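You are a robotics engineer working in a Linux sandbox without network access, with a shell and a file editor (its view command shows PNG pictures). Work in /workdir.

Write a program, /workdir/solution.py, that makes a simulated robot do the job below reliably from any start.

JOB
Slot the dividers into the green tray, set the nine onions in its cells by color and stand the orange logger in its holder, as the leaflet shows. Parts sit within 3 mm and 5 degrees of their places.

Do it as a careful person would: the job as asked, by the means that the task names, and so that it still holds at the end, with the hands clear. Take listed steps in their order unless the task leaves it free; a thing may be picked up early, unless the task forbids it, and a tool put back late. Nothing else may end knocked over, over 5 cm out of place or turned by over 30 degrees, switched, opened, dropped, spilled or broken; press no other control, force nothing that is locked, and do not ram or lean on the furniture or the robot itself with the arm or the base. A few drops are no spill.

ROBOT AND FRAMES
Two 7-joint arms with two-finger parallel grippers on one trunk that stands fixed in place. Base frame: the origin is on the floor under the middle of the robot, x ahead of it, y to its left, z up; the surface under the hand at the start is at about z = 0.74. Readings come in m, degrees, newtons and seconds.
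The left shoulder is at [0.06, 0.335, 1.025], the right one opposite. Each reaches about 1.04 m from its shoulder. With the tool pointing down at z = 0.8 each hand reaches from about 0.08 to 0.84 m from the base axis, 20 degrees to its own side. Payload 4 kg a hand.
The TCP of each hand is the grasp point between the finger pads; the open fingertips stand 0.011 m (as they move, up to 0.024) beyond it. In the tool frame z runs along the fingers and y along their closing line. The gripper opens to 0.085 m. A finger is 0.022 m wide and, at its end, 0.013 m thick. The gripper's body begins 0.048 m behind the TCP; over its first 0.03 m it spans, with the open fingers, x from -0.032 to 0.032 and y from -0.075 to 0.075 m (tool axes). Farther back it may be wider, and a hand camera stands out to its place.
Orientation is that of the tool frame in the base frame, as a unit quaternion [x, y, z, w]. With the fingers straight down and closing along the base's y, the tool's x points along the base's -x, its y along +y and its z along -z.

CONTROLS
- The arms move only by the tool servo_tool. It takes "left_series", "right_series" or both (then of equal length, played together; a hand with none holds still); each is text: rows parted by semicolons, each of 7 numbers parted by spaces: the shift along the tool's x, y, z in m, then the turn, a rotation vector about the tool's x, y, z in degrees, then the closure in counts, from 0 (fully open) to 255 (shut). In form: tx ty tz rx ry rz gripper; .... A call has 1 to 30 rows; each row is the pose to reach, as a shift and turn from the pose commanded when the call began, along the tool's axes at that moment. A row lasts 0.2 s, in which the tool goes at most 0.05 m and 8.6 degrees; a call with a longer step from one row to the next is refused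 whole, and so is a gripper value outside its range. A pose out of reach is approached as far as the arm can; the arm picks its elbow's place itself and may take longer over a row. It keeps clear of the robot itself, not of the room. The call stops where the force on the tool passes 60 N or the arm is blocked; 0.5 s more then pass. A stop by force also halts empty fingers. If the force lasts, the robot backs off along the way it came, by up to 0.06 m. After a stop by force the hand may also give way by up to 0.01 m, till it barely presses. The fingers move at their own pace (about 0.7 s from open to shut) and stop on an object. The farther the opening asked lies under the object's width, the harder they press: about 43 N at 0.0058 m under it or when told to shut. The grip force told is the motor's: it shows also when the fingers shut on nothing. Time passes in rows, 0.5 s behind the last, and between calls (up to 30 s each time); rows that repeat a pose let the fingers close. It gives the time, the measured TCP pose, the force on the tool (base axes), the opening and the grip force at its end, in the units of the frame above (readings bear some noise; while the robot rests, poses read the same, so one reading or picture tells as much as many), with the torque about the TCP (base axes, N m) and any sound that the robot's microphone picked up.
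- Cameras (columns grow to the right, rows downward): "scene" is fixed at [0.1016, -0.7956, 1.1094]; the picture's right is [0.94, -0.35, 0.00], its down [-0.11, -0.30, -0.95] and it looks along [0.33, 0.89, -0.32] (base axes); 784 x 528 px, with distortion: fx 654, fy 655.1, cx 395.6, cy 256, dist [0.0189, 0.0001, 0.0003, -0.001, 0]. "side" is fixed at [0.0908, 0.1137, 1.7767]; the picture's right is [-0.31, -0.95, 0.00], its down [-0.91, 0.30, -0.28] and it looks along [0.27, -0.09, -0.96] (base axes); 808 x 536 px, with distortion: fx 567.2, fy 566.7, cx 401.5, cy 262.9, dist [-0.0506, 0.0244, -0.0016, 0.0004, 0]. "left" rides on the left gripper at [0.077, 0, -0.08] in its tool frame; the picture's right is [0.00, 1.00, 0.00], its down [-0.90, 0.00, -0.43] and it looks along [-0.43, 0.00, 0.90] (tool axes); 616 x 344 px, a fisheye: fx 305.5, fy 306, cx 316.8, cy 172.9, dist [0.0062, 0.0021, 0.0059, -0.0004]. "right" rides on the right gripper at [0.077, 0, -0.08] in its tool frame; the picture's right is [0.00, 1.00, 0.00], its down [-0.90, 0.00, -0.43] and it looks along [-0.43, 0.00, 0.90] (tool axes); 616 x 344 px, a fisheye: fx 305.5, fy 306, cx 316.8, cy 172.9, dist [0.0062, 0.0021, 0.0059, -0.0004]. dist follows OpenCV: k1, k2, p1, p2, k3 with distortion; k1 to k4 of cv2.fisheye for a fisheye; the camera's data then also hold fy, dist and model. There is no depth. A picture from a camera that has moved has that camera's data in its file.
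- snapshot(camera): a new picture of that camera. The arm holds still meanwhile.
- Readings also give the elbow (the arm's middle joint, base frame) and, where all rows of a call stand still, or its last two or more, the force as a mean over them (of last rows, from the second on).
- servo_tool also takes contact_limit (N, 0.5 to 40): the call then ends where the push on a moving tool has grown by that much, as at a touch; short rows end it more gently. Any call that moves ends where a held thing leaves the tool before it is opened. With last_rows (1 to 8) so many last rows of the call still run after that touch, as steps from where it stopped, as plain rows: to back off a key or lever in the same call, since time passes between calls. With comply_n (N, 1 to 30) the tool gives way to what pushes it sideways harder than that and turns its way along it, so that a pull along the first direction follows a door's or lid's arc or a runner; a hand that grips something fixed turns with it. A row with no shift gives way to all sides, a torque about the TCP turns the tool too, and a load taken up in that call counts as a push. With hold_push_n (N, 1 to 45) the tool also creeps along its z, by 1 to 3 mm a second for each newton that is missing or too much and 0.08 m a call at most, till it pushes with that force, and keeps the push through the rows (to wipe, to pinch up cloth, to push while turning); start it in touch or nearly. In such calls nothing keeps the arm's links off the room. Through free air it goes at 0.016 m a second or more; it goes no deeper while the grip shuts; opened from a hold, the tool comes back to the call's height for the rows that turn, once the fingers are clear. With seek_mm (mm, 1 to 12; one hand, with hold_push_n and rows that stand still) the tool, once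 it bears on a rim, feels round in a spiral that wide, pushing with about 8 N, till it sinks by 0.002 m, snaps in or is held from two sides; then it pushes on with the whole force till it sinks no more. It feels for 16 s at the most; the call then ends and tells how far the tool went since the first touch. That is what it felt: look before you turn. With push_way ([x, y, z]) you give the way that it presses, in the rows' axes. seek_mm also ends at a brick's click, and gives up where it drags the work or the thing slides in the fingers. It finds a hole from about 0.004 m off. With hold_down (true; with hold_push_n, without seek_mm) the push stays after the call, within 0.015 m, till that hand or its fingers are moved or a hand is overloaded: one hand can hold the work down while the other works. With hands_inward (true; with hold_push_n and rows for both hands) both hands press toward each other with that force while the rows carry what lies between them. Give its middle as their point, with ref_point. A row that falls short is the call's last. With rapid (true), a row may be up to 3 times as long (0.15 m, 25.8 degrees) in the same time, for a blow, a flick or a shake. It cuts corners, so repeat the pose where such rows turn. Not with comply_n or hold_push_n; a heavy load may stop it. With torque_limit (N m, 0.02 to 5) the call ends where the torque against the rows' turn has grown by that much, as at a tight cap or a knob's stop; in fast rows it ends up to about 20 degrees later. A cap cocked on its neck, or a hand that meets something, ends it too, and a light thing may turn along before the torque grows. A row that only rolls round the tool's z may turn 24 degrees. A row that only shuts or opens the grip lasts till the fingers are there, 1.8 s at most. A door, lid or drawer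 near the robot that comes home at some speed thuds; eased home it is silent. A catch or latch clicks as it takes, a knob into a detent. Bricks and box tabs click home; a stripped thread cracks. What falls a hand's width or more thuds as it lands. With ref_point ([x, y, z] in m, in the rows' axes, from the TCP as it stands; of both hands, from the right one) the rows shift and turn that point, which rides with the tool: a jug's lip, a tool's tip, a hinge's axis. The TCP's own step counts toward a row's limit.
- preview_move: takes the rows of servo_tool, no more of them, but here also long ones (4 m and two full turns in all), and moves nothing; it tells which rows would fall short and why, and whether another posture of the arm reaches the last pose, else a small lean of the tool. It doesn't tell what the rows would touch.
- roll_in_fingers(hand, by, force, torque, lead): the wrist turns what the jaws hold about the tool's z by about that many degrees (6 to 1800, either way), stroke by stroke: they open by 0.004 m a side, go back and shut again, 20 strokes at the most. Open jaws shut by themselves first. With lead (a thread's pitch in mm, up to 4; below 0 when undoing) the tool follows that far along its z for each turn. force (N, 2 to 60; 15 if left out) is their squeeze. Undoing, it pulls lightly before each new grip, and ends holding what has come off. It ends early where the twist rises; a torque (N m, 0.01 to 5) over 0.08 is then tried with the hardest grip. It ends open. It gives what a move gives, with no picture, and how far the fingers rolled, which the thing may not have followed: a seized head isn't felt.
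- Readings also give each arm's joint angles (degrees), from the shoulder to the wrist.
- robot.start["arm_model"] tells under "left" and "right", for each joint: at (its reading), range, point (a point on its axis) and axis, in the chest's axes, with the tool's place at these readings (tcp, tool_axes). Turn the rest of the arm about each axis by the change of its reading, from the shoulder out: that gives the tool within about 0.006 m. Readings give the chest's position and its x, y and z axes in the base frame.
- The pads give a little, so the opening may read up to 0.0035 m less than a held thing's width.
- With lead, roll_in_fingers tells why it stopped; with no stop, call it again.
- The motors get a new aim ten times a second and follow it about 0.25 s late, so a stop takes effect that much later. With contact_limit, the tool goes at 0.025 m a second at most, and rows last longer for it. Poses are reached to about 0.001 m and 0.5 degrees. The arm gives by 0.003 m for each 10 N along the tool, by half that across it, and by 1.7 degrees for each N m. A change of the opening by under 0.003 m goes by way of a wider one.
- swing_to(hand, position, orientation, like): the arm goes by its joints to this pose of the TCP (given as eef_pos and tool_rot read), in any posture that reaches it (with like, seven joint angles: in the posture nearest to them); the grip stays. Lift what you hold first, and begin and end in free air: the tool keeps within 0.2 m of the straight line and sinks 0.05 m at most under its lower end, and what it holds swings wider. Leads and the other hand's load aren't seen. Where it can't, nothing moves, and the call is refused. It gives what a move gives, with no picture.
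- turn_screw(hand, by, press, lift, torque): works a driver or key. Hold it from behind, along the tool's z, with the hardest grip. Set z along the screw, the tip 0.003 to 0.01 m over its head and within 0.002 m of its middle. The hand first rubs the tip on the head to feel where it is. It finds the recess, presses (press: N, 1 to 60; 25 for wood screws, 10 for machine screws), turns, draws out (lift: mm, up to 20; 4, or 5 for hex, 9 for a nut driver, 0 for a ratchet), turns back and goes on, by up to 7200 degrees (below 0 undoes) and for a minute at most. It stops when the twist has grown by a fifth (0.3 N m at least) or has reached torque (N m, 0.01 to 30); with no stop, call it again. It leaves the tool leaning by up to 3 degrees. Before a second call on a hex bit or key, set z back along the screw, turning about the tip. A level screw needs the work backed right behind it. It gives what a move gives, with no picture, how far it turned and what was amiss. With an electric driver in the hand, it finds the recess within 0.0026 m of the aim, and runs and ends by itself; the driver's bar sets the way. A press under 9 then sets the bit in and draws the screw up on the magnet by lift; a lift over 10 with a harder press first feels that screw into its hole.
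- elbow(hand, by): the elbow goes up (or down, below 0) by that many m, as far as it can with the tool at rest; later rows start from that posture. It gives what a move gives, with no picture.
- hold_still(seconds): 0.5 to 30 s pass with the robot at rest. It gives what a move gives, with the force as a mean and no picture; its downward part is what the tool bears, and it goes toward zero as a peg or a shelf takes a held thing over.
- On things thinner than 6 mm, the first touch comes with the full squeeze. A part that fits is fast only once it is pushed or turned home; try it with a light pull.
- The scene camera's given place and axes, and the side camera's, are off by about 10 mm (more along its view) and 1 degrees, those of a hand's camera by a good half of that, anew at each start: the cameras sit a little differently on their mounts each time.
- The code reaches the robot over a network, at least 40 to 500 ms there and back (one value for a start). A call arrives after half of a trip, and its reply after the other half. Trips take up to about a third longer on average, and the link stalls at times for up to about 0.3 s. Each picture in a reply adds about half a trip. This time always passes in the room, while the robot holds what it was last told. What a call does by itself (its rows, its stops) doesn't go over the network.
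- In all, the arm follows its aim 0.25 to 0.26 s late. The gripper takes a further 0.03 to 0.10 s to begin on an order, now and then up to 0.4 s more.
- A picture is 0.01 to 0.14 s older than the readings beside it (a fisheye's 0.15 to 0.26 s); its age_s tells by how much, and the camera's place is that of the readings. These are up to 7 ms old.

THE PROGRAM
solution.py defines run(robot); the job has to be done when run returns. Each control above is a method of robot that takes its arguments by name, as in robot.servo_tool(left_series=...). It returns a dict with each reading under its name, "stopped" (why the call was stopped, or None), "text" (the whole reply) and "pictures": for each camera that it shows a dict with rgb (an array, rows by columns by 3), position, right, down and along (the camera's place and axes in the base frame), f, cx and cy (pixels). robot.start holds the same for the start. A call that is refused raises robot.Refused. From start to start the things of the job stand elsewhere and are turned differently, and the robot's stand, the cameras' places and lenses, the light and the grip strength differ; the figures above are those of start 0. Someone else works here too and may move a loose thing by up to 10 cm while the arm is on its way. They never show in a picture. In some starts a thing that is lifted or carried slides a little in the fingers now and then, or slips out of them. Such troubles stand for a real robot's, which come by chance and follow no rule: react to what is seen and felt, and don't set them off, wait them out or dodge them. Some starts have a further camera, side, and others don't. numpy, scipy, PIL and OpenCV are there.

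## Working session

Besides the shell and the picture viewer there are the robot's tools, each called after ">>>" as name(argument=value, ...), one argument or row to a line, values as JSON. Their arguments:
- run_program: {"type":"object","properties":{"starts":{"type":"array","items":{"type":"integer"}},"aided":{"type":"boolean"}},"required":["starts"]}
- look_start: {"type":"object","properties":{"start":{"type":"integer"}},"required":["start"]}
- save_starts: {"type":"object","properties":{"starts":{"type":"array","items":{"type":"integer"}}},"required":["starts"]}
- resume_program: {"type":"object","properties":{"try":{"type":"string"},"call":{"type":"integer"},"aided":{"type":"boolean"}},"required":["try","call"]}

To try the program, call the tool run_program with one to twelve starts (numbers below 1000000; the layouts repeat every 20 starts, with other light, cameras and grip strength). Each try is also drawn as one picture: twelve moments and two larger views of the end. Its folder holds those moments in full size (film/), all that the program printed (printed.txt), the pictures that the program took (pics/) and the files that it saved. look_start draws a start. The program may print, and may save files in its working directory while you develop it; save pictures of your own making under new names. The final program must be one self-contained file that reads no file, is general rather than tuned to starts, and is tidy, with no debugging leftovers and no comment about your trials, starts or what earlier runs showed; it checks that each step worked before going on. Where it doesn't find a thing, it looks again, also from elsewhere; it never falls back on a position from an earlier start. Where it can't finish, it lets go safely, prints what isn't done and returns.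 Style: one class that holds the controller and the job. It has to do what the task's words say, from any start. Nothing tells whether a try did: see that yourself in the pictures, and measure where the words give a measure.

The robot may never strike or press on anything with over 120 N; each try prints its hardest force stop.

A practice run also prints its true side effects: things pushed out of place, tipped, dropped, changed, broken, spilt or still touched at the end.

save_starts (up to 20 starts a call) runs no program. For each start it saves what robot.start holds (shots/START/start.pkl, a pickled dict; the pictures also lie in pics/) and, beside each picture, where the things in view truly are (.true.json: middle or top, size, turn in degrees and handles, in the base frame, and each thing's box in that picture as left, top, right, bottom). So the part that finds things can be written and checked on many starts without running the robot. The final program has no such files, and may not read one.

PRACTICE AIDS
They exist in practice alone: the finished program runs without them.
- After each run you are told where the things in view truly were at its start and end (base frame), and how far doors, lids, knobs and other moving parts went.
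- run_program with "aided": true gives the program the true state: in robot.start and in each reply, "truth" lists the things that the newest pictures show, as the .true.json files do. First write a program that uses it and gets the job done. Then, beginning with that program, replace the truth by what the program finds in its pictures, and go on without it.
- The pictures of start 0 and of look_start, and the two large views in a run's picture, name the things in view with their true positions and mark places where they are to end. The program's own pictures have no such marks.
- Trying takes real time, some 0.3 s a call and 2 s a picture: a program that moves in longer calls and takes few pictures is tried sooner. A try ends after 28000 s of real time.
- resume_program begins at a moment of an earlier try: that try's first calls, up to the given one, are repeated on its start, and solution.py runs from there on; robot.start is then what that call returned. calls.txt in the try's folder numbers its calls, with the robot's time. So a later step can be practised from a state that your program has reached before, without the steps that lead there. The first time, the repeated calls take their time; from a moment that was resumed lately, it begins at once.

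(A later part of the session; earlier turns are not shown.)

```bash
cd /workdir/dev; cat src/a_head.py src/b_vision.py
```

```text
"""Slots the dividers into the trial tray, sets the onions in its cells and stands the logger in its cup.

Lengths are in metres and angles in degrees. A place is (x, y, yaw) on the table; a tool pose is
(x, y, z, yaw, pitch), with the fingers straight down at pitch 0. In the tray's frame the label
is at -y and the cup at +x.
"""
import itertools
from types import SimpleNamespace

import cv2
import numpy as np
from scipy.ndimage import gaussian_filter1d
from scipy.optimize import least_squares, minimize
from scipy.spatial import ConvexHull
from scipy.spatial.transform import Rotation

HANDS = ('left', 'right')
SIDE = {'left': 1, 'right': -1}

TABLE, FLOOR, RIM = 0.740, 0.745, 0.777
TABLE_MIDDLE, WORK_HALF_WIDTH = np.array([0.50, 0.0]), 0.62
TRAY_HALF = np.array([0.1217, 0.1127])
CELL_PITCH = np.array([0.080, 0.074])
CUP, CUP_RADIUS = np.array([0.138, 0.079]), 0.016
LABEL, LABEL_HALF = np.array([0.0, -0.124, 0.0]), np.array([0.036, 0.012])
DIVIDER_LENGTH = {'white': 0.235, 'blue': 0.217}
DIVIDER_HEIGHT = 0.032
RACK_FLOOR, RACK_TOP, RACK_HALF = 0.750, 0.766, np.array([0.075, 0.072])
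RACK_SLOTS = (-0.054, -0.018, 0.018, 0.054)
ONION_RADIUS, ONION_WAIST, ONION_HEIGHT = 0.0238, 0.0195, 0.050
LOGGER_RADIUS, LOGGER_HEIGHT, CAP_HEIGHT = 0.012, 0.058, 0.026
LEAFLET_HALF_WIDTH, LEAFLET_DEPTH, LEAFLET_TOP, LEAFLET_LEAN = 0.21, 0.195, 1.01, np.radians(30)
# The trays printed on the leaflet: across it, up its slope, half their width and half their height.
LEAFLET_ICONS = ([(x, slope, 0.034, 0.024) for x in (-0.133, 0.0, 0.133) for slope in (0.135, 0.223)]
                 + [(-0.168, 0.040, 0.030, 0.024), (0.0, 0.055, 0.042, 0.029), (0.131, 0.055, 0.034, 0.031)])

# How far a thing may seem off its place; the slots and the cup hold theirs closer than they can be measured.
ONION_TOLERANCE, DIVIDER_TOLERANCE, LOGGER_TOLERANCE = 0.0022, 0.004, 0.006
TRIES = 6
NUDGES = np.array([(0, 0), (0.002, 0), (-0.002, 0), (0, 0.002), (0, -0.002)])
UP = np.array([0.0, 0.0, 1.0])

WRIST = 0.31
CARRY, LOOK, OVERLOOK, HIGH = 0.88, 0.91, 0.97, 1.0
CAMERA_BEHIND = 0.077
ROW_SHIFT, ROW_TURN = 0.045, 8.0
SEARCH_SPOTS = [np.array([x, y]) for x in (0.30, 0.50, 0.72) for y in (-0.5, -0.3, -0.1, 0.1, 0.3, 0.5)]
STOPOVER_COST = 12
YAWS, PITCHES, RIGHTING_PITCH = np.arange(0, 360, 10), (0, -10, 10, -20, 18), 20
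# The yaws in the tray's frame that put the fingers in the corners of a cell.
DIAGONALS = np.array([49, 131, 229, 311])
# The hand and wrist as balls: x, y, z in the tool's axes, and radius.
HAND_BALLS = np.array([(0, 0.03, 0.005, 0.025), (0, -0.03, 0.005, 0.025), (0, 0.045, -0.05, 0.04),
                       (0, -0.045, -0.05, 0.04), (0.08, 0, -0.09, 0.04), (0.04, 0, -0.17, 0.06),
                       (0, 0, -0.12, 0.055), (0, 0, -0.21, 0.055), (0, 0, -0.30, 0.06)])
# How far a half open hand stays within these balls.
HALF_OPEN_GAIN = 0.014
# The corners of the gripper's body, the camera and the wrist that come nearest to the table.
HAND_CORNERS = np.array([(x, y, -0.048) for x in (-0.032, 0.032) for y in (-0.075, -0.025, 0.025, 0.075)]
                        + [(0.105, y, -0.06) for y in (-0.025, 0.025)]
                        + [(-0.05, y, z) for y in (-0.03, 0.03) for z in (-0.09, -0.13, -0.17, -0.21)])

# The leaflet's steps, with places in the tray: the dividers, the onions from the back row on, the logger.
SLOTS = [('white', (0.0, 0.037, 0.0)), ('white', (0.0, -0.037, 0.0)),
         ('blue', (0.040, 0.0, 90.0)), ('blue', (-0.040, 0.0, 90.0))]
ROWS = (('brown', 'white', 'red'), ('white', 'red', 'brown'), ('red', 'brown', 'white'))
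SEATS = [(colour + ' onion', tuple(CELL_PITCH * (1 - column, 1 - row)))
         for row, colours in enumerate(ROWS) for column, colour in enumerate(colours)] + [('logger', tuple(CUP))]

# Hue, its tolerance and the least saturation, in pictures balanced on the table's grey.
COLOURS = {'green': (168, 30, 0.14), 'print': (160, 45, 0.07), 'yellow': (78, 16, 0.40),
           'blue': (235, 25, 0.25), 'red': (-12, 20, 0.25), 'brown': (50, 26, 0.20),
           'orange': (42, 28, 0.25), 'wood': (22, 25, 0.09)}


def wrap(angle, period=360.0):
    return (angle + period / 2) % period - period / 2


def heading(yaw):
    return np.array([np.cos(np.radians(yaw)), np.sin(np.radians(yaw))])


def bearing(vector):
    return np.degrees(np.arctan2(vector[1], vector[0]))


def turned(points, yaw):
    cos, sin = heading(yaw)
    return np.asarray(points, float) @ np.array([[cos, sin], [-sin, cos]])


def placed(place, points):
    """Points given in the frame of a place, in the base frame."""
    return turned(points, place[2]) + place[:2]


def nested(place, inner):
    """A place given in the frame of another, in the base frame."""
    return np.r_[placed(place, inner[:2]), place[2] + inner[2]]


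def relative(place, points):
    """Points given in the base frame, in the frame of a place."""
    return turned(np.asarray(points, float) - place[:2], -place[2])


def raised(points, height):
    points = np.asarray(points, float)
    return np.concatenate([points, np.broadcast_to(height, points.shape[:-1])[..., None]], -1)


def unit(vectors):
    return vectors / (np.linalg.norm(vectors, axis=-1, keepdims=True) + 1e-12)


def grid(xs, ys):
    return np.stack(np.meshgrid(xs, ys), -1)


def distance(a, b):
    return np.linalg.norm(np.asarray(a)[..., :2] - np.asarray(b)[..., :2], axis=-1)


def thing_at(name, spot, level, radius=None, lying=None):
    """An onion or the logger, with the point to grip it by; lying is the way a fallen logger's cap points."""
    if name == 'logger':
        usual, waist, height, beyond = LOGGER_RADIUS, LOGGER_HEIGHT - CAP_HEIGHT / 2, LOGGER_HEIGHT, 0.019
    else:
        usual, waist, height, beyond = ONION_RADIUS, ONION_WAIST, ONION_HEIGHT, 0.014
    radius = radius or usual
    grip = np.r_[spot, level + (waist if lying is None else radius)]
    return SimpleNamespace(name=name, spot=grip[:2], level=level, radius=radius, lying=lying, grip=grip,
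                           beyond=beyond, top=level + height, reach=radius if lying is None else waist)


def fingertip(gap):
    """How far the fingertips stand beyond the TCP at this opening."""
    return np.interp(gap, [0.022, 0.0485, 0.065, 0.085], [0.024, 0.0211, 0.0175, 0.011])


def make_view(picture, tcp, tool, gap, mount, cast):
    """A hand camera's picture with the fingers masked out, balanced on the table, whose colour is about the cast."""
    frame = Rotation.from_matrix(np.c_[picture['right'], picture['down'], picture['along']]).as_matrix()
    view = SimpleNamespace(tcp=tcp, frame=frame, dist=np.array(picture['dist']),
                           focal=np.array([picture['f'], picture['fy']]),
                           centre=np.array([picture['cx'], picture['cy']]))
    aim(view, mount)
    rgb = picture['rgb'].astype(np.float32)
    pixels = grid(np.arange(rgb.shape[1]), np.arange(rgb.shape[0]))
    view.usable = (np.linalg.norm((pixels - view.centre) / view.focal, axis=-1) < 1.08).astype(np.float32)
    view.usable[:2] = view.usable[-2:] = view.usable[:, :2] = view.usable[:, -2:] = 0
    for side in (-1, 1):
        finger = [(x * half, side * (gap / 2 + y), fingertip(gap) - back)
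                  for half, back, ys in ((0.012, -0.002, (-0.002, 0.010)), (0.012, 0.025, (0, 0.016)),
                                         (0.017, 0.052, (-0.008, 0.034 - 0.2 * gap)))
                  for x in (-1, 1) for y in ys]
        hull = cv2.convexHull(project(view, tcp + np.array(finger) @ tool.T).astype(np.int32))
        cv2.fillConvexPoly(view.usable, hull, 0)
        cv2.polylines(view.usable, [hull], True, 0, 9)
    table = raised(grid(np.arange(0.22, 0.8, 0.008), np.arange(-0.7, 0.7, 0.008)), TABLE)
    greys = sample(rgb, project(view, table))[sees(view, table)] / cast
    greys = greys[(np.ptp(greys, axis=1) < 0.14 * greys.max(1)) & (greys.max(1) > 0.45)]
    view.rgb = rgb / (cast * (np.median(greys, 0) if len(greys) > 30 else 1)).astype(np.float32)
    view.light = view.rgb.mean(-1)
    view.hue, view.saturation = tint(cv2.GaussianBlur(view.rgb, (0, 0), 0.8))
    return view


def aim(view, mount):
    """Sets the camera's pose from its mount: a shift from the TCP and a turn, in its own axes."""
    view.eye = view.tcp + view.frame @ mount[:3]
    view.axes = view.frame @ Rotation.from_rotvec(mount[3:]).as_matrix()


def project(view, points):
    local = (points - view.eye) @ view.axes
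    off_axis = np.hypot(local[..., 0], local[..., 1]) + 1e-12
    angle = np.minimum(np.arctan2(off_axis, local[..., 2]), 1.5)
    bent = angle * np.polyval(np.r_[view.dist[::-1], 1], angle ** 2)
    return view.centre + view.focal * local[..., :2] * (bent / off_axis)[..., None]


def sight_lines(view, pixels):
    flat = (np.asarray(pixels, float) - view.centre) / view.focal
    angle = bent = np.linalg.norm(flat, axis=-1, keepdims=True)
    for _ in range(4):
        angle = bent / np.polyval(np.r_[view.dist[::-1], 1], angle ** 2)
    return np.concatenate([unit(flat) * np.sin(angle), np.cos(angle)], -1) @ view.axes.T


def to_plane(view, pixels, height):
    """Where the lines of sight through these pixels meet a level plane."""
    lines = sight_lines(view, pixels)
    return view.eye + lines * (height - view.eye[2]) / np.minimum(lines[..., 2:], -0.05)


def sample(image, pixels):
    """The image's values at these pixels, and zero outside it."""
    flat = pixels.reshape(-1, 1, 2).astype(np.float32)
    parts = [cv2.remap(image, flat[k:k + 30000], None, cv2.INTER_LINEAR) for k in range(0, len(flat), 30000)]
    return np.concatenate(parts).reshape(pixels.shape[:-1] + image.shape[2:])


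def sees(view, points):
    return sample(view.usable, project(view, points)) > 0.99


def tint(rgb):
    level = rgb.mean(-1) + 0.02
    a, b = (rgb[..., 0] - rgb[..., 1]) / level, (rgb[..., 1] - rgb[..., 2]) / level
    return np.degrees(np.arctan2(b, a)), np.hypot(a, b)


def coloured(view, colour):
    """1 where the picture has this colour, else 0; for 'light', its brightness."""
    if colour == 'light':
        return view.light
    if colour == 'white':
        return ((view.saturation < 0.18) & (view.light > 0.7)).astype(np.float32)
    hue, tolerance, least = COLOURS[colour]
    return ((abs(wrap(view.hue - hue)) < tolerance) & (view.saturation > least)).astype(np.float32)


def share(view, colour, points):
    """The share of the visible ones among these points that has the colour."""
    visible = sees(view, points)
    return (sample(coloured(view, colour), project(view, points)) * visible).sum(-1) / np.maximum(visible.sum(-1), 1)


def patch(x, y, half_x, half_y):
    xs, ys = (np.linspace(-half, half, 1 + int(half / 0.0019)) * (half > 0) for half in (half_x, half_y))
    return grid(x + xs, y + ys).reshape(-1, 2)


def border(half_x, half_y, half_width):
    return np.concatenate([patch(side * half_x, 0, half_width, half_y) for side in (-1, 1)]
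                          + [patch(0, side * half_y, half_x, half_width) for side in (-1, 1)])


def match(views, pattern, yaws, middle=TABLE_MIDDLE, span=(0.5, 0.85), cell=0.004):
    """The best place and score of a pattern, whose parts are (colour, height, points, weight)."""
    spots = grid(*(np.arange(-half, half, cell) for half in span)) + middle
    layers = {}
    for colour, height, _, _ in pattern:
        if (colour, height) not in layers:
            votes, count = 0, 0
            for view in views:
                pixels = project(view, raised(spots, height))
                votes = votes + sample(coloured(view, colour) * view.usable, pixels)
                count = count + sample(view.usable, pixels)
            layers[colour, height] = votes / np.maximum(count, 1)
    reach = int(max(np.linalg.norm(part[2], axis=1).max() for part in pattern) / cell) + 2
    best = (None, -np.inf)
    for yaw in yaws:
        kernels = {key: np.zeros((2 * reach + 1, 2 * reach + 1), np.float32) for key in layers}
        for colour, height, points, weight in pattern:
            columns, rows = np.round(turned(points, yaw) / cell).astype(int).T + reach
            np.add.at(kernels[colour, height], (rows, columns), weight / len(points))
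        score = sum(cv2.filter2D(layers[key], -1, kernels[key], borderType=cv2.BORDER_CONSTANT) for key in layers)
        if score.max() > best[1]:
            best = (np.r_[spots.reshape(-1, 2)[score.argmax()], yaw], float(score.max()))
    return best


def search_tray(views, yaws=range(0, 360, 4)):
    pattern = [('green', 0.765, patch(0, 0, 0.10, 0.09), 0.25),
               ('green', 0.765, border(*(TRAY_HALF - 0.008), 0.006), 0.5),
               ('green', 0.765, border(*(TRAY_HALF + 0.02), 0.012), -0.6),
               ('yellow', RIM, patch(*LABEL[:2], *(LABEL_HALF - 0.004)), 0.25)]
    place, score = match(views, pattern, yaws)
    return place if score > 0.4 else None


def search_rack(views):
    pattern = [('wood', 0.753, patch(0, 0, 0.068, 0.066), 1.0), ('wood', 0.753, border(0.086, 0.084, 0.01), -1.0),
               ('blue', 0.768, np.concatenate([patch(0, y, 0.107, 0.002) for y in RACK_SLOTS]), 2.0),
               ('blue', 0.768, border(0.125, 0.09, 0.01), -1.0)]
    place, score = match(views, pattern, np.arange(-90, 90, 3))
    return place if score > 0.55 else None


def search_leaflet(views):
    """The middle of the leaflet's foot, with y pointing behind it, found from its printed trays."""
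    pattern = []
    for x, slope, _, _ in LEAFLET_ICONS:
        back, height = slope * np.sin(LEAFLET_LEAN), TABLE + slope * np.cos(LEAFLET_LEAN)
        pattern += [('print', height, patch(x, back, 0.028, 0.012), 1 / 9),
                    ('print', height, patch(x + 0.066, back, 0.012, 0.012), -1 / 9)]
    place, score = match(views, pattern, np.arange(-130, -49, 3), np.array([0.7, 0.0]), (0.4, 0.75))
    return fit_leaflet(views, place) if score > 0.25 else None


def fit_leaflet(views, guess):
    """The leaflet's place at which its printed trays stand out best from the paper round them."""
    inner = np.concatenate([patch(*icon) for icon in LEAFLET_ICONS])[::3]
    outer = np.concatenate([border(half_x + 0.009, half_y + 0.005, 0.004) + (x, slope)
                            for x, slope, half_x, half_y in LEAFLET_ICONS])[::3]
    prints = [cv2.GaussianBlur(coloured(view, 'print') * view.usable, (0, 0), 1.5) for view in views]

    def ink(place, points):
        spots = raised(placed(place, points * [1, np.sin(LEAFLET_LEAN)]), TABLE + points[:, 1] * np.cos(LEAFLET_LEAN))
        pixels = [project(view, spots) for view in views]
        return (sum(sample(image, where).sum() for image, where in zip(prints, pixels))
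                / (1 + sum(sample(view.usable, where).sum() for view, where in zip(views, pixels))))

    return minimize(lambda place: ink(place, outer) - ink(place, inner), guess, method='Nelder-Mead',
                    options={'initial_simplex': guess + np.diag([0.015, 0.015, 4, 0])[:, :3], 'maxfev': 120}).x


def hide_leaflet(view, leaflet):
< truncated lines 312-313 >
...(view.rgb.shape[1]), np.arange(view.rgb.shape[0])))
    normal = np.r_[turned([0, np.cos(LEAFLET_LEAN)], leaflet[2]), -np.sin(LEAFLET_LEAN)]
    lengths = (np.r_[leaflet[:2], TABLE] - view.eye) @ normal / (lines @ normal + 1e-9)
    hits = view.eye + lengths[..., None] * lines
    view.usable[(lengths > 0) & (abs(relative(leaflet, hits[..., :2])[..., 0]) < LEAFLET_HALF_WIDTH)
                & (hits[..., 2] > TABLE) & (hits[..., 2] < LEAFLET_TOP)] = 0


def strongest_step(image, pixels, normals, window, signed=True):
    """Along each normal, the offset of the steepest fall (or change) of the image, and its size."""
    offsets = np.arange(-window - 3, window + 3.01, 0.25)
    profiles = sample(image, pixels[:, None] + offsets[:, None] * normals[:, None])
    slope = -4 * gaussian_filter1d(profiles, 3.5, axis=1, order=1)
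    slope = slope if signed else np.linalg.norm(slope, axis=-1)
    rows, peak = np.arange(len(slope)), slope[:, 12:-12].argmax(1) + 12
    before, top, after = (slope[rows, peak + k] for k in (-1, 0, 1))
    return offsets[peak] + 0.25 * np.clip((before - after) / (2 * (before - 2 * top + after) - 1e-9), -1, 1), top


def tray_outline(view, tray):
    """Points of the tray's silhouette, with the wall's direction and normal at each."""
    outward = np.repeat([(1, 0), (-1, 0), (0, 1), (0, -1)], 40, axis=0)
    along = abs(outward[:, ::-1])
    points = placed(tray, (outward + along * np.tile(np.linspace(-0.92, 0.92, 40), 4)[:, None]) * TRAY_HALF)
    outward, along = raised(turned(outward, tray[2]), 0), raised(turned(along, tray[2]), 0)
    facing = ((view.eye - raised(points, 0)) * outward).sum(1) > 0
    points = raised(points, np.where(facing, TABLE, RIM))
    grazing = unit(np.cross(along, view.eye - points))
    grazing *= np.sign((grazing * (outward + [0, 0, 0.01])).sum(1))[:, None]
    rounding = 0.001 * (grazing - outward - np.where(facing, -1, 1)[:, None] * [0, 0, 1])
    return points + rounding, along, outward, facing


def tray_edges(view, tray, window):
    """Where the green ends near the expected silhouette: which points, their pixels and normals."""
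    points, along, outward, facing = tray_outline(view, tray)
    pixels = project(view, points)
    normals = unit(project(view, points + 0.001 * along) - pixels)[:, ::-1] * [1, -1]
    normals *= np.sign(((project(view, points + 0.001 * outward) - pixels) * normals).sum(1))[:, None]
    green = view.rgb[..., 1] - view.rgb[..., 0]
    found = pixels + strongest_step(green, pixels, normals, window)[0][:, None] * normals
    inside, outside = found - 3 * normals, found + 3 * normals
    good = ((sample(green, inside) > 0.08) & (abs(sample(green, outside)) < 0.07)
            & (sample(view.light, outside) > 0.4)
            & (sample(view.usable, inside) > 0.99) & (sample(view.usable, outside) > 0.99))
    return np.flatnonzero(good), found[good], normals[good], np.where(facing, 0.3, 1.0)[good]


def fit_tray(views, tray, mount=None):
    """Fits the tray's place to its silhouette, and with it the camera's mount if one is given.

    Returns the place and the mount, or None where too little of the silhouette agrees.
    """
    def misfits(values):
        if mount is not None:
            for view in views:
                aim(view, mount + values[3:] * [1e-3, 1e-3, 1e-3, 2e-3, 2e-3, 2e-3])
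        place = tray + values[:3] * [1e-3, 1e-3, 0.3]
        return [((project(view, tray_outline(view, place)[0][index]) - found) * normals).sum(1) * weight
                for view, (index, found, normals, weight) in zip(views, edges)]

    values = np.zeros(3 if mount is None else 9)
    for window in (22, 12, 5, 3):
        edges = [tray_edges(view, tray + values[:3] * [1e-3, 1e-3, 0.3], window) for view in views]
        values = least_squares(lambda v: np.concatenate(misfits(v) + [0.02 * v[:3], 0.1 * v[3:]]), values,
                               loss='soft_l1', f_scale=0.3).x
    agreeing = [index[abs(misfit) < 0.9] for (index, *_), misfit in zip(edges, misfits(values))]
    place = tray + values[:3] * [1e-3, 1e-3, 0.3]
    outside = raised(placed(place, border(*(TRAY_HALF + 0.015), 0.004)), RIM)
    for view, index, edge in zip(views, agreeing, edges):
        walls = np.bincount(index // 40, minlength=4)
        if (min(walls[:2].sum(), walls[2:].sum()) < 10 or len(index) < 0.7 * len(edge[0])
                or share(view, 'green', outside) > 0.15):
            return None
    return place, None if mount is None else mount + values[3:] * [1e-3, 1e-3, 1e-3, 2e-3, 2e-3, 2e-3]


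def locate_tray(views, guess):
    """The tray's place, whether it is still at the guess or has been moved, or None."""
    fit = fit_tray(views, guess)
    if fit is None or distance(fit[0], guess) > 0.012 or abs(fit[0][2] - guess[2]) > 4:
        rough = search_tray(views, guess[2] + np.arange(-60, 61, 4))
        fit = None if rough is None else fit_tray(views, rough)
    return None if fit is None else fit[0]


def divider_signal(view, colour):
    return view.light if colour == 'white' else view.rgb[..., 2] - view.rgb[..., 0]


def measure_divider(view, guess, colour, slack):
    """The place of a divider in the rack near the guess, if its top edge looks as long as it should, or None."""
    signal, half, top = divider_signal(view, colour), DIVIDER_LENGTH[colour] / 2, RACK_FLOOR + DIVIDER_HEIGHT

    def ridge(points):
        across = turned([0, 1], guess[2])
        strips = [np.mean([sample(signal, project(view, raised(points + (offset + k) * across, top)))
                           for k in (-0.0008, 0, 0.0008)], 0) for offset in (0, -0.0045, 0.0045)]
        return strips[0] - np.maximum(strips[1], strips[2]), strips[0] - (strips[1] + strips[2]) / 2

    along = np.linspace(-0.75, 0.75, 40) * half
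    lines = grid(np.arange(-0.012, 0.0121, 0.0004), np.arange(-0.12, 0.121, 0.004)).reshape(-1, 2)
    points = np.stack(np.broadcast_arrays(along, lines[:, :1] + lines[:, 1:] * along), -1)
    strength = np.tanh(ridge(placed(guess, points))[0] / 0.25).mean(1)
    offset, slope = lines[strength.argmax()]
    line = np.r_[placed(guess, [0, offset]), guess[2] + np.degrees(np.arctan(slope))]
    if strength.max() < 0.25 or share(view, colour, raised(placed(line, raised(along[:, None], 0)), top)) < 0.7:
        return None
    step = 0.0002
    along = np.arange(-half - 0.05, half + 0.05, step)
    points = placed(line, raised(along[:, None], 0))
    profile = ridge(points)[1]
    present = np.clip(profile / max(np.percentile(profile[abs(along) < half], 30), 0.03), -0.2, 1)
    count = round(2 * half / step)
    start = np.convolve(present - 0.5, np.ones(count), 'valid').argmax()
    rise = gaussian_filter1d(profile, 4, order=1)
    ends = []
    for index, sign in ((start, 1), (start + count, -1)):
        near = np.arange(max(index - 20, 0), min(index + 21, len(along)))
        ends.append(near[(sign * rise[near]).argmax()])
    if not sees(view, raised(points[ends], top)).all() or abs(np.ptp(along[ends]) - 2 * half) > slack:
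        return None
    weights = np.linalg.norm(raised(points[ends], top) - view.eye, axis=1) ** -4.0
    return np.r_[placed(line, [np.average(along[ends] + [half, -half], weights=weights), 0]), line[2]]


def divider_miss(view, slot, colour):
    """How far a divider's ends are off the height of the rim, seen from aside; infinite if it is not in the slot."""
    far_edge = -0.002 * np.sign(relative(slot, view.eye[:2])[1])
    signal, lifts, misses = divider_signal(view, colour), np.arange(-0.02, 0.036, 0.0004), []
    for end in (-0.075, 0.075):
        edge, top = (raised(placed(slot, patch(end, y, 0.015, 0)), RIM) for y in (far_edge, 0))
        fall = -gaussian_filter1d(sample(signal, project(view, edge + lifts[:, None, None] * UP)).mean(1), 3, order=1)
        lift = lifts[fall.argmax()]
        misses.append(abs(lift) if share(view, colour, top + lift * UP) > 0.5 else np.inf)
    return max(misses)


def ball_rim(view, centres, radius, count):
    """Pixels on the silhouettes of balls, with their outward normals."""
    sight = unit(centres - view.eye)
    first = unit(np.cross(sight, view.axes[:, 1]))
    angles = np.arange(count)[:, None] * 2 * np.pi / count
    spokes = np.cos(angles) * first[..., None, :] + np.sin(angles) * np.cross(sight, first)[..., None, :]
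    sine = np.clip(radius / np.linalg.norm(centres - view.eye, axis=-1), -1, 1)[..., None, None]
    rim = centres[..., None, :] + radius * (np.sqrt(1 - sine ** 2) * spokes - sine * sight[..., None, :])
    pixels = project(view, rim)
    return pixels, unit(pixels - pixels.mean(-2, keepdims=True))


def roundness(view, centres, blur):
    """For each centre, how well an onion's silhouette there lies on the picture's edges (0 to 1)."""
    smooth = cv2.GaussianBlur(view.rgb, (0, 0), blur)
    dx, dy = (cv2.Sobel(smooth, -1, *order) * blur / 8 for order in ((1, 0), (0, 1)))
    tensor = np.dstack([(dx * dx - dy * dy).sum(-1), 2 * (dx * dy).sum(-1)])
    tensor /= (dx * dx + dy * dy).sum(-1)[..., None] + 0.018 ** 2
    pixels, normals = ball_rim(view, centres, ONION_RADIUS, 24)
    doubled = np.stack([normals[..., 0] ** 2 - normals[..., 1] ** 2, 2 * normals[..., 0] * normals[..., 1]], -1)
    usable = sample(view.usable, pixels)
    return ((sample(tensor, pixels) * doubled).sum(-1) * usable).sum(-1) / np.maximum(usable.sum(-1), 21)


def fit_onion(view, guess, level):
    """The onion that lies on this level near the guess, or None."""
    height = level + ONION_WAIST

    def rim(values):
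        return ball_rim(view, np.r_[values[:2], height], values[2], 48)

    values = np.r_[guess, ONION_RADIUS]
    scale = view.focal[0] / np.linalg.norm(np.r_[guess, height] - view.eye)
    for window in (0.005, 0.003, 0.002):
        pixels, normals = rim(values)
        offsets, size = strongest_step(view.rgb, pixels, normals, max(2, round(window * scale)), signed=False)
        found = pixels + offsets[:, None] * normals
        good = (sample(view.usable, found) > 0.99) & (size > 0.015)
        if good.sum() < 26:
            return None
        fit = least_squares(lambda v: np.r_[((rim(v)[0] - found) * normals).sum(1)[good] / scale,
                                            2 * (v[2] - ONION_RADIUS)],
                            values, loss='cauchy', f_scale=0.0005, x_scale=0.001)
        values = fit.x
    if (abs(fit.fun) < 0.0012).sum() < 26 or abs(values[2] - ONION_RADIUS) > 0.003:
        return None
    centre = np.r_[values[:2], height]
    skin = np.concatenate([ball_rim(view, centre, part * values[2], 24)[0] for part in (0.4, 0.6, 0.8)])
    skin = skin[sample(view.usable, skin) > 0.99]
    for colour in ('red', 'brown', 'white'):
        if sample(coloured(view, colour), skin).mean() > 0.7:
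            return thing_at(colour + ' onion', values[:2], level, values[2])
    return None


def find_onions(view, level):
    """The onions within the view's steep part; level tells how high the ground is at a spot."""
    height = TABLE + ONION_WAIST
    span = 1.25 * (view.eye[2] - height)
    axis = np.arange(-span, span, 0.003)
    spots = grid(axis, axis) + view.eye[:2]
    levels = level(spots)
    centres = raised(spots, levels + ONION_WAIST)
    wanted = sees(view, centres) & (distance(centres, view.eye) < np.where(levels > TABLE, 0.6, 1) * span)
    score = np.zeros(wanted.shape, np.float32)
    score[wanted] = roundness(view, centres[wanted], 1.3)
    peaks = (score == cv2.dilate(score, np.ones((15, 15)))) & (score > 0.42)
    return list(filter(None, (fit_onion(view, *peak) for peak in zip(spots[peaks], levels[peaks]))))


def fit_cap(view, centre):
    """The spot of an upright logger's cap, fitted to the orange round this centre, or None."""
    normals = heading(np.arange(32) * 360 / 32).T
    orange = view.rgb[..., 0] - view.rgb[..., 2]
    scale = view.focal[0] / np.linalg.norm(centre - view.eye)

    def rim(values):
        rings = [raised(values[:2] + values[2] * normals, centre[2] + end * (CAP_HEIGHT / 2 - 0.001)) for end in (-1, 1)]
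        pixels = project(view, np.concatenate(rings))
        return pixels[(pixels @ normals.T).argmax(0)]

    values = np.r_[centre[:2], LOGGER_RADIUS]
    for window in (0.006, 0.003, 0.002):
        pixels = rim(values)
        offsets, size = strongest_step(orange, pixels, normals, max(2, round(window * scale)))
        found = pixels + offsets[:, None] * normals
        good = (sample(view.usable, found) > 0.99) & (size > 0.05)
        if good.sum() < 22:
            return None
        fit = least_squares(lambda v: ((rim(v) - found) * normals).sum(1)[good] / scale, values,
                            loss='cauchy', f_scale=0.0005, x_scale=0.001)
        values = fit.x
    if (abs(fit.fun) < 0.0012).sum() < 22 or abs(values[2] - LOGGER_RADIUS) > 0.0015:
        return None
    return values[:2]


def find_upright_loggers(view, level):
    """What looks like the upright logger: a green dot amid an orange cap."""
    redness = cv2.GaussianBlur(view.rgb[..., 0] - view.rgb[..., 1], (0, 0), 0.8)
    around = cv2.morphologyEx(redness, cv2.MORPH_CLOSE, cv2.getStructuringElement(cv2.MORPH_ELLIPSE, (13, 13)))
    dip = (around - redness) * view.usable
    for dot in np.argwhere((dip == cv2.dilate(dip, np.ones((9, 9)))) & (around > 0.15) & (dip > 0.4 * around)):
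        ground = level(to_plane(view, dot[::-1], TABLE + LOGGER_HEIGHT)[:2])
        top = to_plane(view, dot[::-1], ground + LOGGER_HEIGHT)
        if share(view, 'orange', top + raised(0.007 * heading(np.arange(0, 360, 30)).T, 0)) > 0.9:
            spot = fit_cap(view, top - CAP_HEIGHT / 2 * UP)
            if spot is not None and distance(spot, top) < 0.003:
                return [thing_at('logger', spot, ground)]
    return []


def find_fallen_loggers(view, level):
    """What looks like the logger on its side: an orange cap and a bright body between its shadows."""
    axis, found = TABLE + LOGGER_RADIUS, []
    pattern = [('orange', axis, patch(0, 0, 0.012, 0.011), 1.0), ('orange', axis, border(0.018, 0.017, 0.002), -1.0),
               ('light', axis, patch(-0.029, 0, 0.012, 0.008), 2.0)]
    pattern += [('light', axis, patch(-0.029, side * 0.015, 0.012, 0), -1.0) for side in (-1, 1)]
    mask = cv2.morphologyEx(coloured(view, 'orange') * view.usable, cv2.MORPH_CLOSE, np.ones((5, 5)))
    _, _, stats, middles = cv2.connectedComponentsWithStats(mask.astype(np.uint8))
    for spot, pixels in zip(to_plane(view, middles[1:], axis), stats[1:, cv2.CC_STAT_AREA]):
        area = pixels * (np.linalg.norm(spot - view.eye) / view.focal[0]) ** 2
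        if 4e-4 < area < 11e-4 and distance(spot, view.eye) < 0.7 * (view.eye[2] - axis) and level(spot[:2]) == TABLE:
            place, score = match([view], pattern, np.arange(0, 360, 5), spot[:2], (0.055, 0.055), 0.001)
            if score > 1.35 and sees(view, raised(placed(place, patch(-0.016, 0, 0.029, 0.016)), axis)).all():
                found.append(thing_at('logger', place[:2], TABLE, lying=place[2]))
    return found
```

```bash
cd /workdir/dev; cat src/c_geom.py src/d_robot.py
```

```text
def tool_axes(yaw, pitch):
    """The tool's axes as columns. The camera looks along the yaw, and a pitch tips the fingers that way."""
    angles = np.stack(np.broadcast_arrays(yaw, -np.asarray(pitch)), -1)
    return Rotation.from_euler('ZY', angles, degrees=True).as_matrix() * [-1, 1, -1]


def pose_of(position, axes):
    yaw = bearing(axes[:2, 1]) - 90
    return np.r_[position, yaw, np.degrees(np.arctan2(axes[:2, 2] @ heading(yaw), -axes[2, 2]))]


def at_height(pose, height):
    return np.r_[pose[:2], height, pose[3:]]


def upright(pose):
    """The pose with no more pitch than the wrist can carry about without flipping over."""
    return np.r_[pose[:4], max(pose[4], min(PITCHES))]


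def steps(start, goal, shift, turn=ROW_TURN):
    """Evenly spaced poses after start, up to goal."""
    count = max(np.linalg.norm((goal - start)[:3]) / shift, np.linalg.norm((goal - start)[3:]) / turn, 1)
    return np.linspace(start, goal, int(np.ceil(count - 1e-6)) + 1)[1:]


def paced(path, shift):
    """Rows along a path of poses that start and end gently."""
    moves = np.diff(path, axis=0)
    lengths = np.maximum(np.linalg.norm(moves[:, :3], axis=1) / shift, np.linalg.norm(moves[:, 3:], axis=1) / ROW_TURN)
    marks = np.r_[0, np.cumsum(lengths + 1e-9)]
    count = int(np.ceil(marks[-1])) + 2
    speeds = np.minimum(np.minimum(np.arange(1, count + 1), np.arange(count, 0, -1)) / 2.5, 1)
    times = np.cumsum(speeds) / speeds.sum() * marks[-1]
    return np.stack([np.interp(times, marks, column) for column in path.T], -1)


def box_gap(place, half, points):
    """How far these points are outside a box that stands at the place."""
    beyond = abs(relative(place, points)) - half
    return np.linalg.norm(np.maximum(beyond, 0), axis=-1) + np.minimum(beyond.max(-1), 0)


def hand_for(spot):
    return 'left' if spot[1] > 0 else 'right'


def cheapest(options):
    return min(options, key=lambda option: option.cost)


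def counts(gap):
    return int(round(np.clip(255 * (1 - gap / 0.085), 0, 255)))


class Job:
    """The controller and the job. A step that fails raises RuntimeError and is tried afresh."""

    def __init__(self, robot):
        self.robot = robot
        self.state = robot.start
        self.shoulder, self.roll_sign, self.mount, self.cast = {}, {}, {}, {}
        self.pose, self.command, self.doubt = {}, {}, {}
        self.grip = dict.fromkeys(HANDS, 0)
        self.held = dict.fromkeys(HANDS)
        self.active = 'left'
        self.tray = self.rack = self.leaflet = None
        self.things, self.spare = [], []
        for hand in HANDS:
            model, picture = robot.start['arm_model'][hand], robot.start['pictures'][hand]
            self.shoulder[hand] = np.add(robot.start['chest position'], model['point'][1])
            self.roll_sign[hand] = np.sign(model['axis'][6][2])
            frame = np.c_[picture['right'], picture['down'], picture['along']]
            self.mount[hand] = np.r_[(picture['position'] - self.measured(hand)[0]) @ frame, 0, 0, 0]
            self.cast[hand] = np.percentile(picture['rgb'], 75, (0, 1))
            self.resync(hand)

    # Moving

    def measured(self, hand):
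        return np.array(self.state[hand + '_eef_pos']), Rotation.from_quat(self.state[hand + '_tool_rot']).as_matrix()

    def gap(self, hand):
        return self.state[hand + '_finger_gap']

    def arm(self, hand, poses):
        """From the shoulder to the wrist, for these poses."""
        fingers = tool_axes(poses[..., 3], poses[..., 4])[..., 2]
        return poses[..., :3] - WRIST * fingers - self.shoulder[hand]

    def facing(self, hand, spot):
        """The yaw that leaves the wrist in the middle of its roll above this spot."""
        return bearing(spot[:2] - self.shoulder[hand][:2]) + 180

    def handier(self, hand, place):
        """The half turn, or none, that makes the place's yaw the easier one for the wrist."""
        return np.array([0, 0, 180 * (abs(wrap(place[2] - self.facing(hand, place))) > 90)])

    def resync(self, hand, doubt=1.0):
        """Takes the measured pose as the commanded one, after a call that ended early."""
        self.command[hand] = self.measured(hand)
        self.pose[hand] = pose_of(*self.command[hand])
        self.doubt[hand] = doubt

    def follow(self, hand, poses, **options):
        """Plays the poses as rows. Returns False if a touch or the arm's reach ended them early."""
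        poses = np.concatenate([poses, poses[-1:]])
        for part in np.array_split(poses, np.ceil(len(poses) / (30 if options else 21))):
            origin, axes = self.command[hand]
            turns = axes.T @ tool_axes(part[:, 3], part[:, 4])
            rows = np.c_[(part[:, :3] - origin) @ axes, Rotation.from_matrix(turns).as_rotvec(degrees=True)]
            series = '; '.join(' '.join('%.6f' % value for value in row) + ' %d' % self.grip[hand] for row in rows)
            self.state = self.robot.servo_tool(**{hand + '_series': series}, **options)
            position, measured = self.measured(hand)
            goal, goal_axes = part[-1, :3], tool_axes(*part[-1, 3:])
            twist = Rotation.from_matrix(goal_axes.T @ measured).as_rotvec()
            if self.state['stopped'] or np.linalg.norm(position - goal) > 0.008 or np.linalg.norm(twist) > 0.05:
                self.resync(hand, 0.1 if self.state['stopped'] else 1.0)
                self.check_hold(hand)
                return False
            loaded = np.linalg.norm(self.state[hand + '_wrist_force']) > 2.5
            gain = 0 if loaded else self.doubt[hand] / (self.doubt[hand] + 1)
            self.doubt[hand] = self.doubt[hand] * (1 - gain) + 0.02
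            self.command[hand] = (goal + gain * (position - goal),
                                  goal_axes @ Rotation.from_rotvec(gain * twist).as_matrix())
            self.pose[hand] = part[-1]
        self.check_hold(hand)
        return True

    def check_hold(self, hand):
        if self.held[hand] and self.gap(hand) < self.held[hand].least_gap:
            lost, self.held[hand] = self.held[hand], None
            raise RuntimeError('the %s slipped out of the fingers' % lost.name)

    def near_turn(self, hand, pose):
        """The same pose, with its yaw counted from the hand's present one."""
        return np.r_[pose[:3], self.pose[hand][3] + wrap(pose[3] - self.pose[hand][3]), pose[4]]

    def glide(self, hand, pose, shift=0.025):
        """A short straight move through free air."""
        if not self.follow(hand, paced(np.array([self.pose[hand], self.near_turn(hand, pose)]), shift)):
            raise RuntimeError('the %s arm could not finish a move' % hand)

    def feel(self, hand, pose, limit, shift=0.002):
        """A slow straight move that ends at a touch. Returns True if there was none."""
        return self.follow(hand, steps(self.pose[hand], self.near_turn(hand, pose), shift, 1.0), contact_limit=limit)

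    def rise(self, hand, height=CARRY):
        if self.pose[hand][2] < height - 0.002:
            self.glide(hand, at_height(self.pose[hand], height), 0.02)

    def set_gap(self, hand, gap):
        self.grip[hand] = counts(gap)
        self.state = self.robot.servo_tool(**{hand + '_series': '; '.join(['0 0 0 0 0 0 %d' % self.grip[hand]] * 2)})

    def leaflet_gap(self, hand, poses):
        """How far the hand and what it holds stay from the leaflet and the space behind it, for each pose."""
        if self.leaflet is None:
            return np.ones(len(poses))
        balls = np.concatenate([HAND_BALLS, self.held[hand].balls]) if self.held[hand] else HAND_BALLS
        centres = poses[:, None, :3] + balls[:, :3] @ tool_axes(poses[:, 3], poses[:, 4]).transpose(0, 2, 1)
        x, y = np.moveaxis(relative(self.leaflet, centres[..., :2]), -1, 0)
        before = (centres[..., 2] - TABLE) * np.sin(LEAFLET_LEAN) - y * np.cos(LEAFLET_LEAN)
        outside = np.max([before, abs(x) - LEAFLET_HALF_WIDTH, centres[..., 2] - LEAFLET_TOP], 0)
        return (outside - balls[:, 3]).min(1)

    def route(self, hand, goal):
        """A path to the goal that keeps off the shoulder, the leaflet and the ends of the wrist's roll."""
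        start, goal = self.pose[hand].copy(), np.array(goal, float)
        ends = [bearing(self.arm(hand, upright(pose))) for pose in (start, goal)]
        roll = self.roll_sign[hand] * self.state[hand + '_joint angles'][6]
        roll += wrap(start[3] - ends[0] - 180 - roll)
        goal[3] = start[3] + ends[1] - ends[0] + wrap(goal[3] - ends[1] - 180) - roll
        least = min(0.33, *(np.linalg.norm(self.arm(hand, pose)[:2]) for pose in (start, goal)))
        back = np.r_[turned([0, -1], -90 if self.leaflet is None else self.leaflet[2]), 0, 0, 0]
        paths = []
        for pull in np.arange(0, 0.26, 0.05):
            corners = [start, upright(start), upright(start) + pull * back,
                       upright(goal) + pull * back, upright(goal), goal]
            path = np.concatenate([[start]] + [steps(a, b, 0.01, 3) for a, b in zip(corners, corners[1:])])
            arm = self.arm(hand, path)[:, :2]
            path[:, :2] += unit(arm) * np.maximum(least - np.linalg.norm(arm, axis=1), 0)[:, None]
            gaps = self.leaflet_gap(hand, path)
            if gaps.min() >= min(0.02, gaps[0], max(gaps[-1], 0.002)) - 0.002:
                return path
            paths.append((gaps.min(), path))
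        gap, path = max(paths, key=lambda option: option[0])
        if gap < 0:
            raise RuntimeError('the leaflet is in the way')
        return path

    def raise_elbow(self, hand, tolerance=45):
        """Brings the elbow back above the arm if it has swung out by more than the tolerance."""
        arm = unit(self.arm(hand, self.pose[hand]))
        elbow, up = (unit(v - v @ arm * arm) for v in (self.state[hand + '_elbow'] - self.shoulder[hand], UP))
        if elbow @ up < np.cos(np.radians(tolerance)):
            self.state = self.robot.elbow(hand=hand, by=0.25)
            self.resync(hand)

    def travel(self, hand, goal):
        """A move above the things on the table, with the other arm parked first."""
        if hand != self.active:
            self.park()
            self.active = hand
        self.rise(hand)
        for _ in range(3):
            arrived = self.follow(hand, paced(self.route(hand, goal), 0.03 if self.held[hand] else ROW_SHIFT))
            self.raise_elbow(hand, 45 if arrived else 5)
            if arrived:
                return
        raise RuntimeError('the %s arm could not get to its place' % hand)

    def park(self):
        hand, outward = self.active, 38 * SIDE[self.active]
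        self.travel(hand, np.r_[self.shoulder[hand][:2] + 0.37 * heading(outward), 0.96, 180 + outward, 0])

    def strain(self, hand, poses, margin=0.008):
        """A cost for working in each pose and above it: infinite out of reach or at the leaflet."""
        above = poses.copy()
        above[:, 2] = np.maximum(poses[:, 2], CARRY)
        arm = self.arm(hand, poses)
        near, far = np.linalg.norm(arm[:, :2], axis=1), np.linalg.norm(self.arm(hand, above), axis=1)
        roll = abs(wrap(poses[:, 3] - bearing(arm.T) - 180))
        room = np.minimum(self.leaflet_gap(hand, poses), self.leaflet_gap(hand, above))
        cost = ((roll / 100) ** 4 + (poses[:, 4] / 8) ** 2 + 60 * np.maximum(0.30 - near, 0)
                + 40 * np.maximum(far - 0.68, 0) + 100 * np.maximum(0.04 - room, 0))
        return np.where((near > 0.26) & (far < 0.722) & (roll < 140) & (room > margin), cost, np.inf)

    # Looking

    def view(self, hand, picture=None):
        picture = picture or self.robot.snapshot(camera=hand)['pictures'][hand]
        view = make_view(picture, *self.measured(hand), self.gap(hand), self.mount[hand], self.cast[hand])
        view.hand = hand
        return view

    def look(self, hand, spot, yaw=None, ahead=0.06, height=LOOK):
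        """A view in which the spot lies this far ahead of the point under the camera, as nearly as can be."""
        yaws = self.facing(hand, spot) + np.arange(-120, 121, 15) if yaw is None else np.array([yaw])
        shifts = grid(np.arange(-0.3, 0.301, 0.01), np.arange(-0.3, 0.301, 0.01)).reshape(-1, 2)
        shifts = shifts[np.argsort(np.linalg.norm(shifts, axis=1))]
        for tried in (shifts[:1], shifts[::3]):
            poses = np.array([np.r_[spot[:2] + heading(angle) * (CAMERA_BEHIND - ahead) + shift, height, angle, 0]
                              for angle in yaws for shift in tried])
            cost = self.strain(hand, poses) + 200 * np.tile(np.linalg.norm(tried, axis=1), len(yaws))
            cost[np.linalg.norm(self.arm(hand, poses)[:, :2], axis=1) < 0.28 + 0.6 * (height - LOOK)] = np.inf
            if np.isfinite(cost.min()):
                self.travel(hand, poses[cost.argmin()])
                view = self.view(hand)
                hide_leaflet(view, self.leaflet)
                return view
        raise RuntimeError('there is no place to look from')

    def survey(self, hand, x):
        """Views of this arm's half of the table, from high places this far ahead."""
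        side, views = SIDE[hand], []
        turn = 1 if self.roll_sign[hand] * self.state[hand + '_joint angles'][6] < 0 else -1
        for y, yaw in ((0.07 if turn == side else 0.19, 90), (0.33, 90), (0.22, 170)):
            self.travel(hand, np.array([x, side * y, HIGH, turn * yaw, 0]))
            views.append(self.view(hand))
        return views

    def search(self, find, name, views, near):
        """What find gives for these views or, failing that, for a view from above near or any other spot."""
        spots = sorted(SEARCH_SPOTS, key=lambda spot: (hand_for(spot) != hand_for(near), distance(spot, near)))
        sweep = ([self.look(hand_for(spot), spot, height=OVERLOOK)] for spot in [near] + spots)
        for views in itertools.chain([views], sweep):
            found = find(views)
            if found is not None:
                return found
        raise RuntimeError('the %s was not found' % name)

    def calibrate(self, hand):
        """Finds the camera's true mount from views of the tray in several directions, and returns those."""
        for _ in range(3):
            facing = self.facing(hand, self.tray)
            turns = ((90, 0.05, LOOK), (0, -0.05, OVERLOOK), (0, 0.06, LOOK), (-90, -0.05, LOOK))
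            views = [self.look(hand, self.tray[:2] + turned([0, aside], facing + turn), facing + turn, 0.075, height)
                     for turn, aside, height in turns]
            fit = fit_tray(views, self.tray, self.mount[hand])
            if fit:
                self.tray, self.mount[hand] = fit
                return views
            self.tray = self.search(search_tray, 'tray', views[-2:], self.tray)
        raise RuntimeError('the %s camera could not be set up on the tray' % hand)

    def find_tray(self, hand, turn, spot=(0, 0), ahead=0.0):
        """Measures the tray in a view of a spot within it, best its middle, and returns the view."""
        local = np.r_[spot, turn]
        for attempt in range(4):
            before = self.tray
            place = nested(before, local)
            view = self.look(hand, place, place[2], ahead, LOOK + 0.015 * attempt)
            self.tray = self.search(lambda views: locate_tray(views, before), 'tray', [view], before)
            self.things = [thing if thing.level == TABLE else
                           thing_at(thing.name, placed(self.tray, relative(before, thing.spot)), FLOOR, thing.radius)
                           for thing in self.things]
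            if distance(nested(self.tray, local), place) < 0.012 and distance(self.pose[hand], view.tcp) < 0.005:
                return view
        raise RuntimeError('the tray could not be measured')

    def level(self, spots):
        """The height of the ground at these spots."""
        inside = (box_gap(self.tray, TRAY_HALF, spots) < 0) | (distance(spots, placed(self.tray, CUP)) < CUP_RADIUS)
        return np.where(inside, FLOOR, TABLE)

    def note(self, view):
        """Brings the list of the onions and the logger up to date with a view."""
        loggers = find_upright_loggers(view, self.level) or find_fallen_loggers(view, self.level)
        found = [thing for thing in find_onions(view, self.level) + loggers
                 if abs(thing.spot[1]) < WORK_HALF_WIDTH and box_gap(self.rack, RACK_HALF, thing.spot) > 0]

        def gone(thing):
            in_sight = (distance(thing.spot, view.eye) < 0.7 * (view.eye[2] - TABLE) and thing.level == TABLE
                        and sample(view.usable, ball_rim(view, thing.grip, 0.03, 16)[0]).min() > 0.99)
            return in_sight or any(distance(thing.spot, new.spot) < 0.03 for new in found)

        self.things = found + [thing for thing in self.things if not gone(thing)]

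    def forget(self, spot):
        self.things = [thing for thing in self.things if distance(thing.spot, spot) > 0.025]
```

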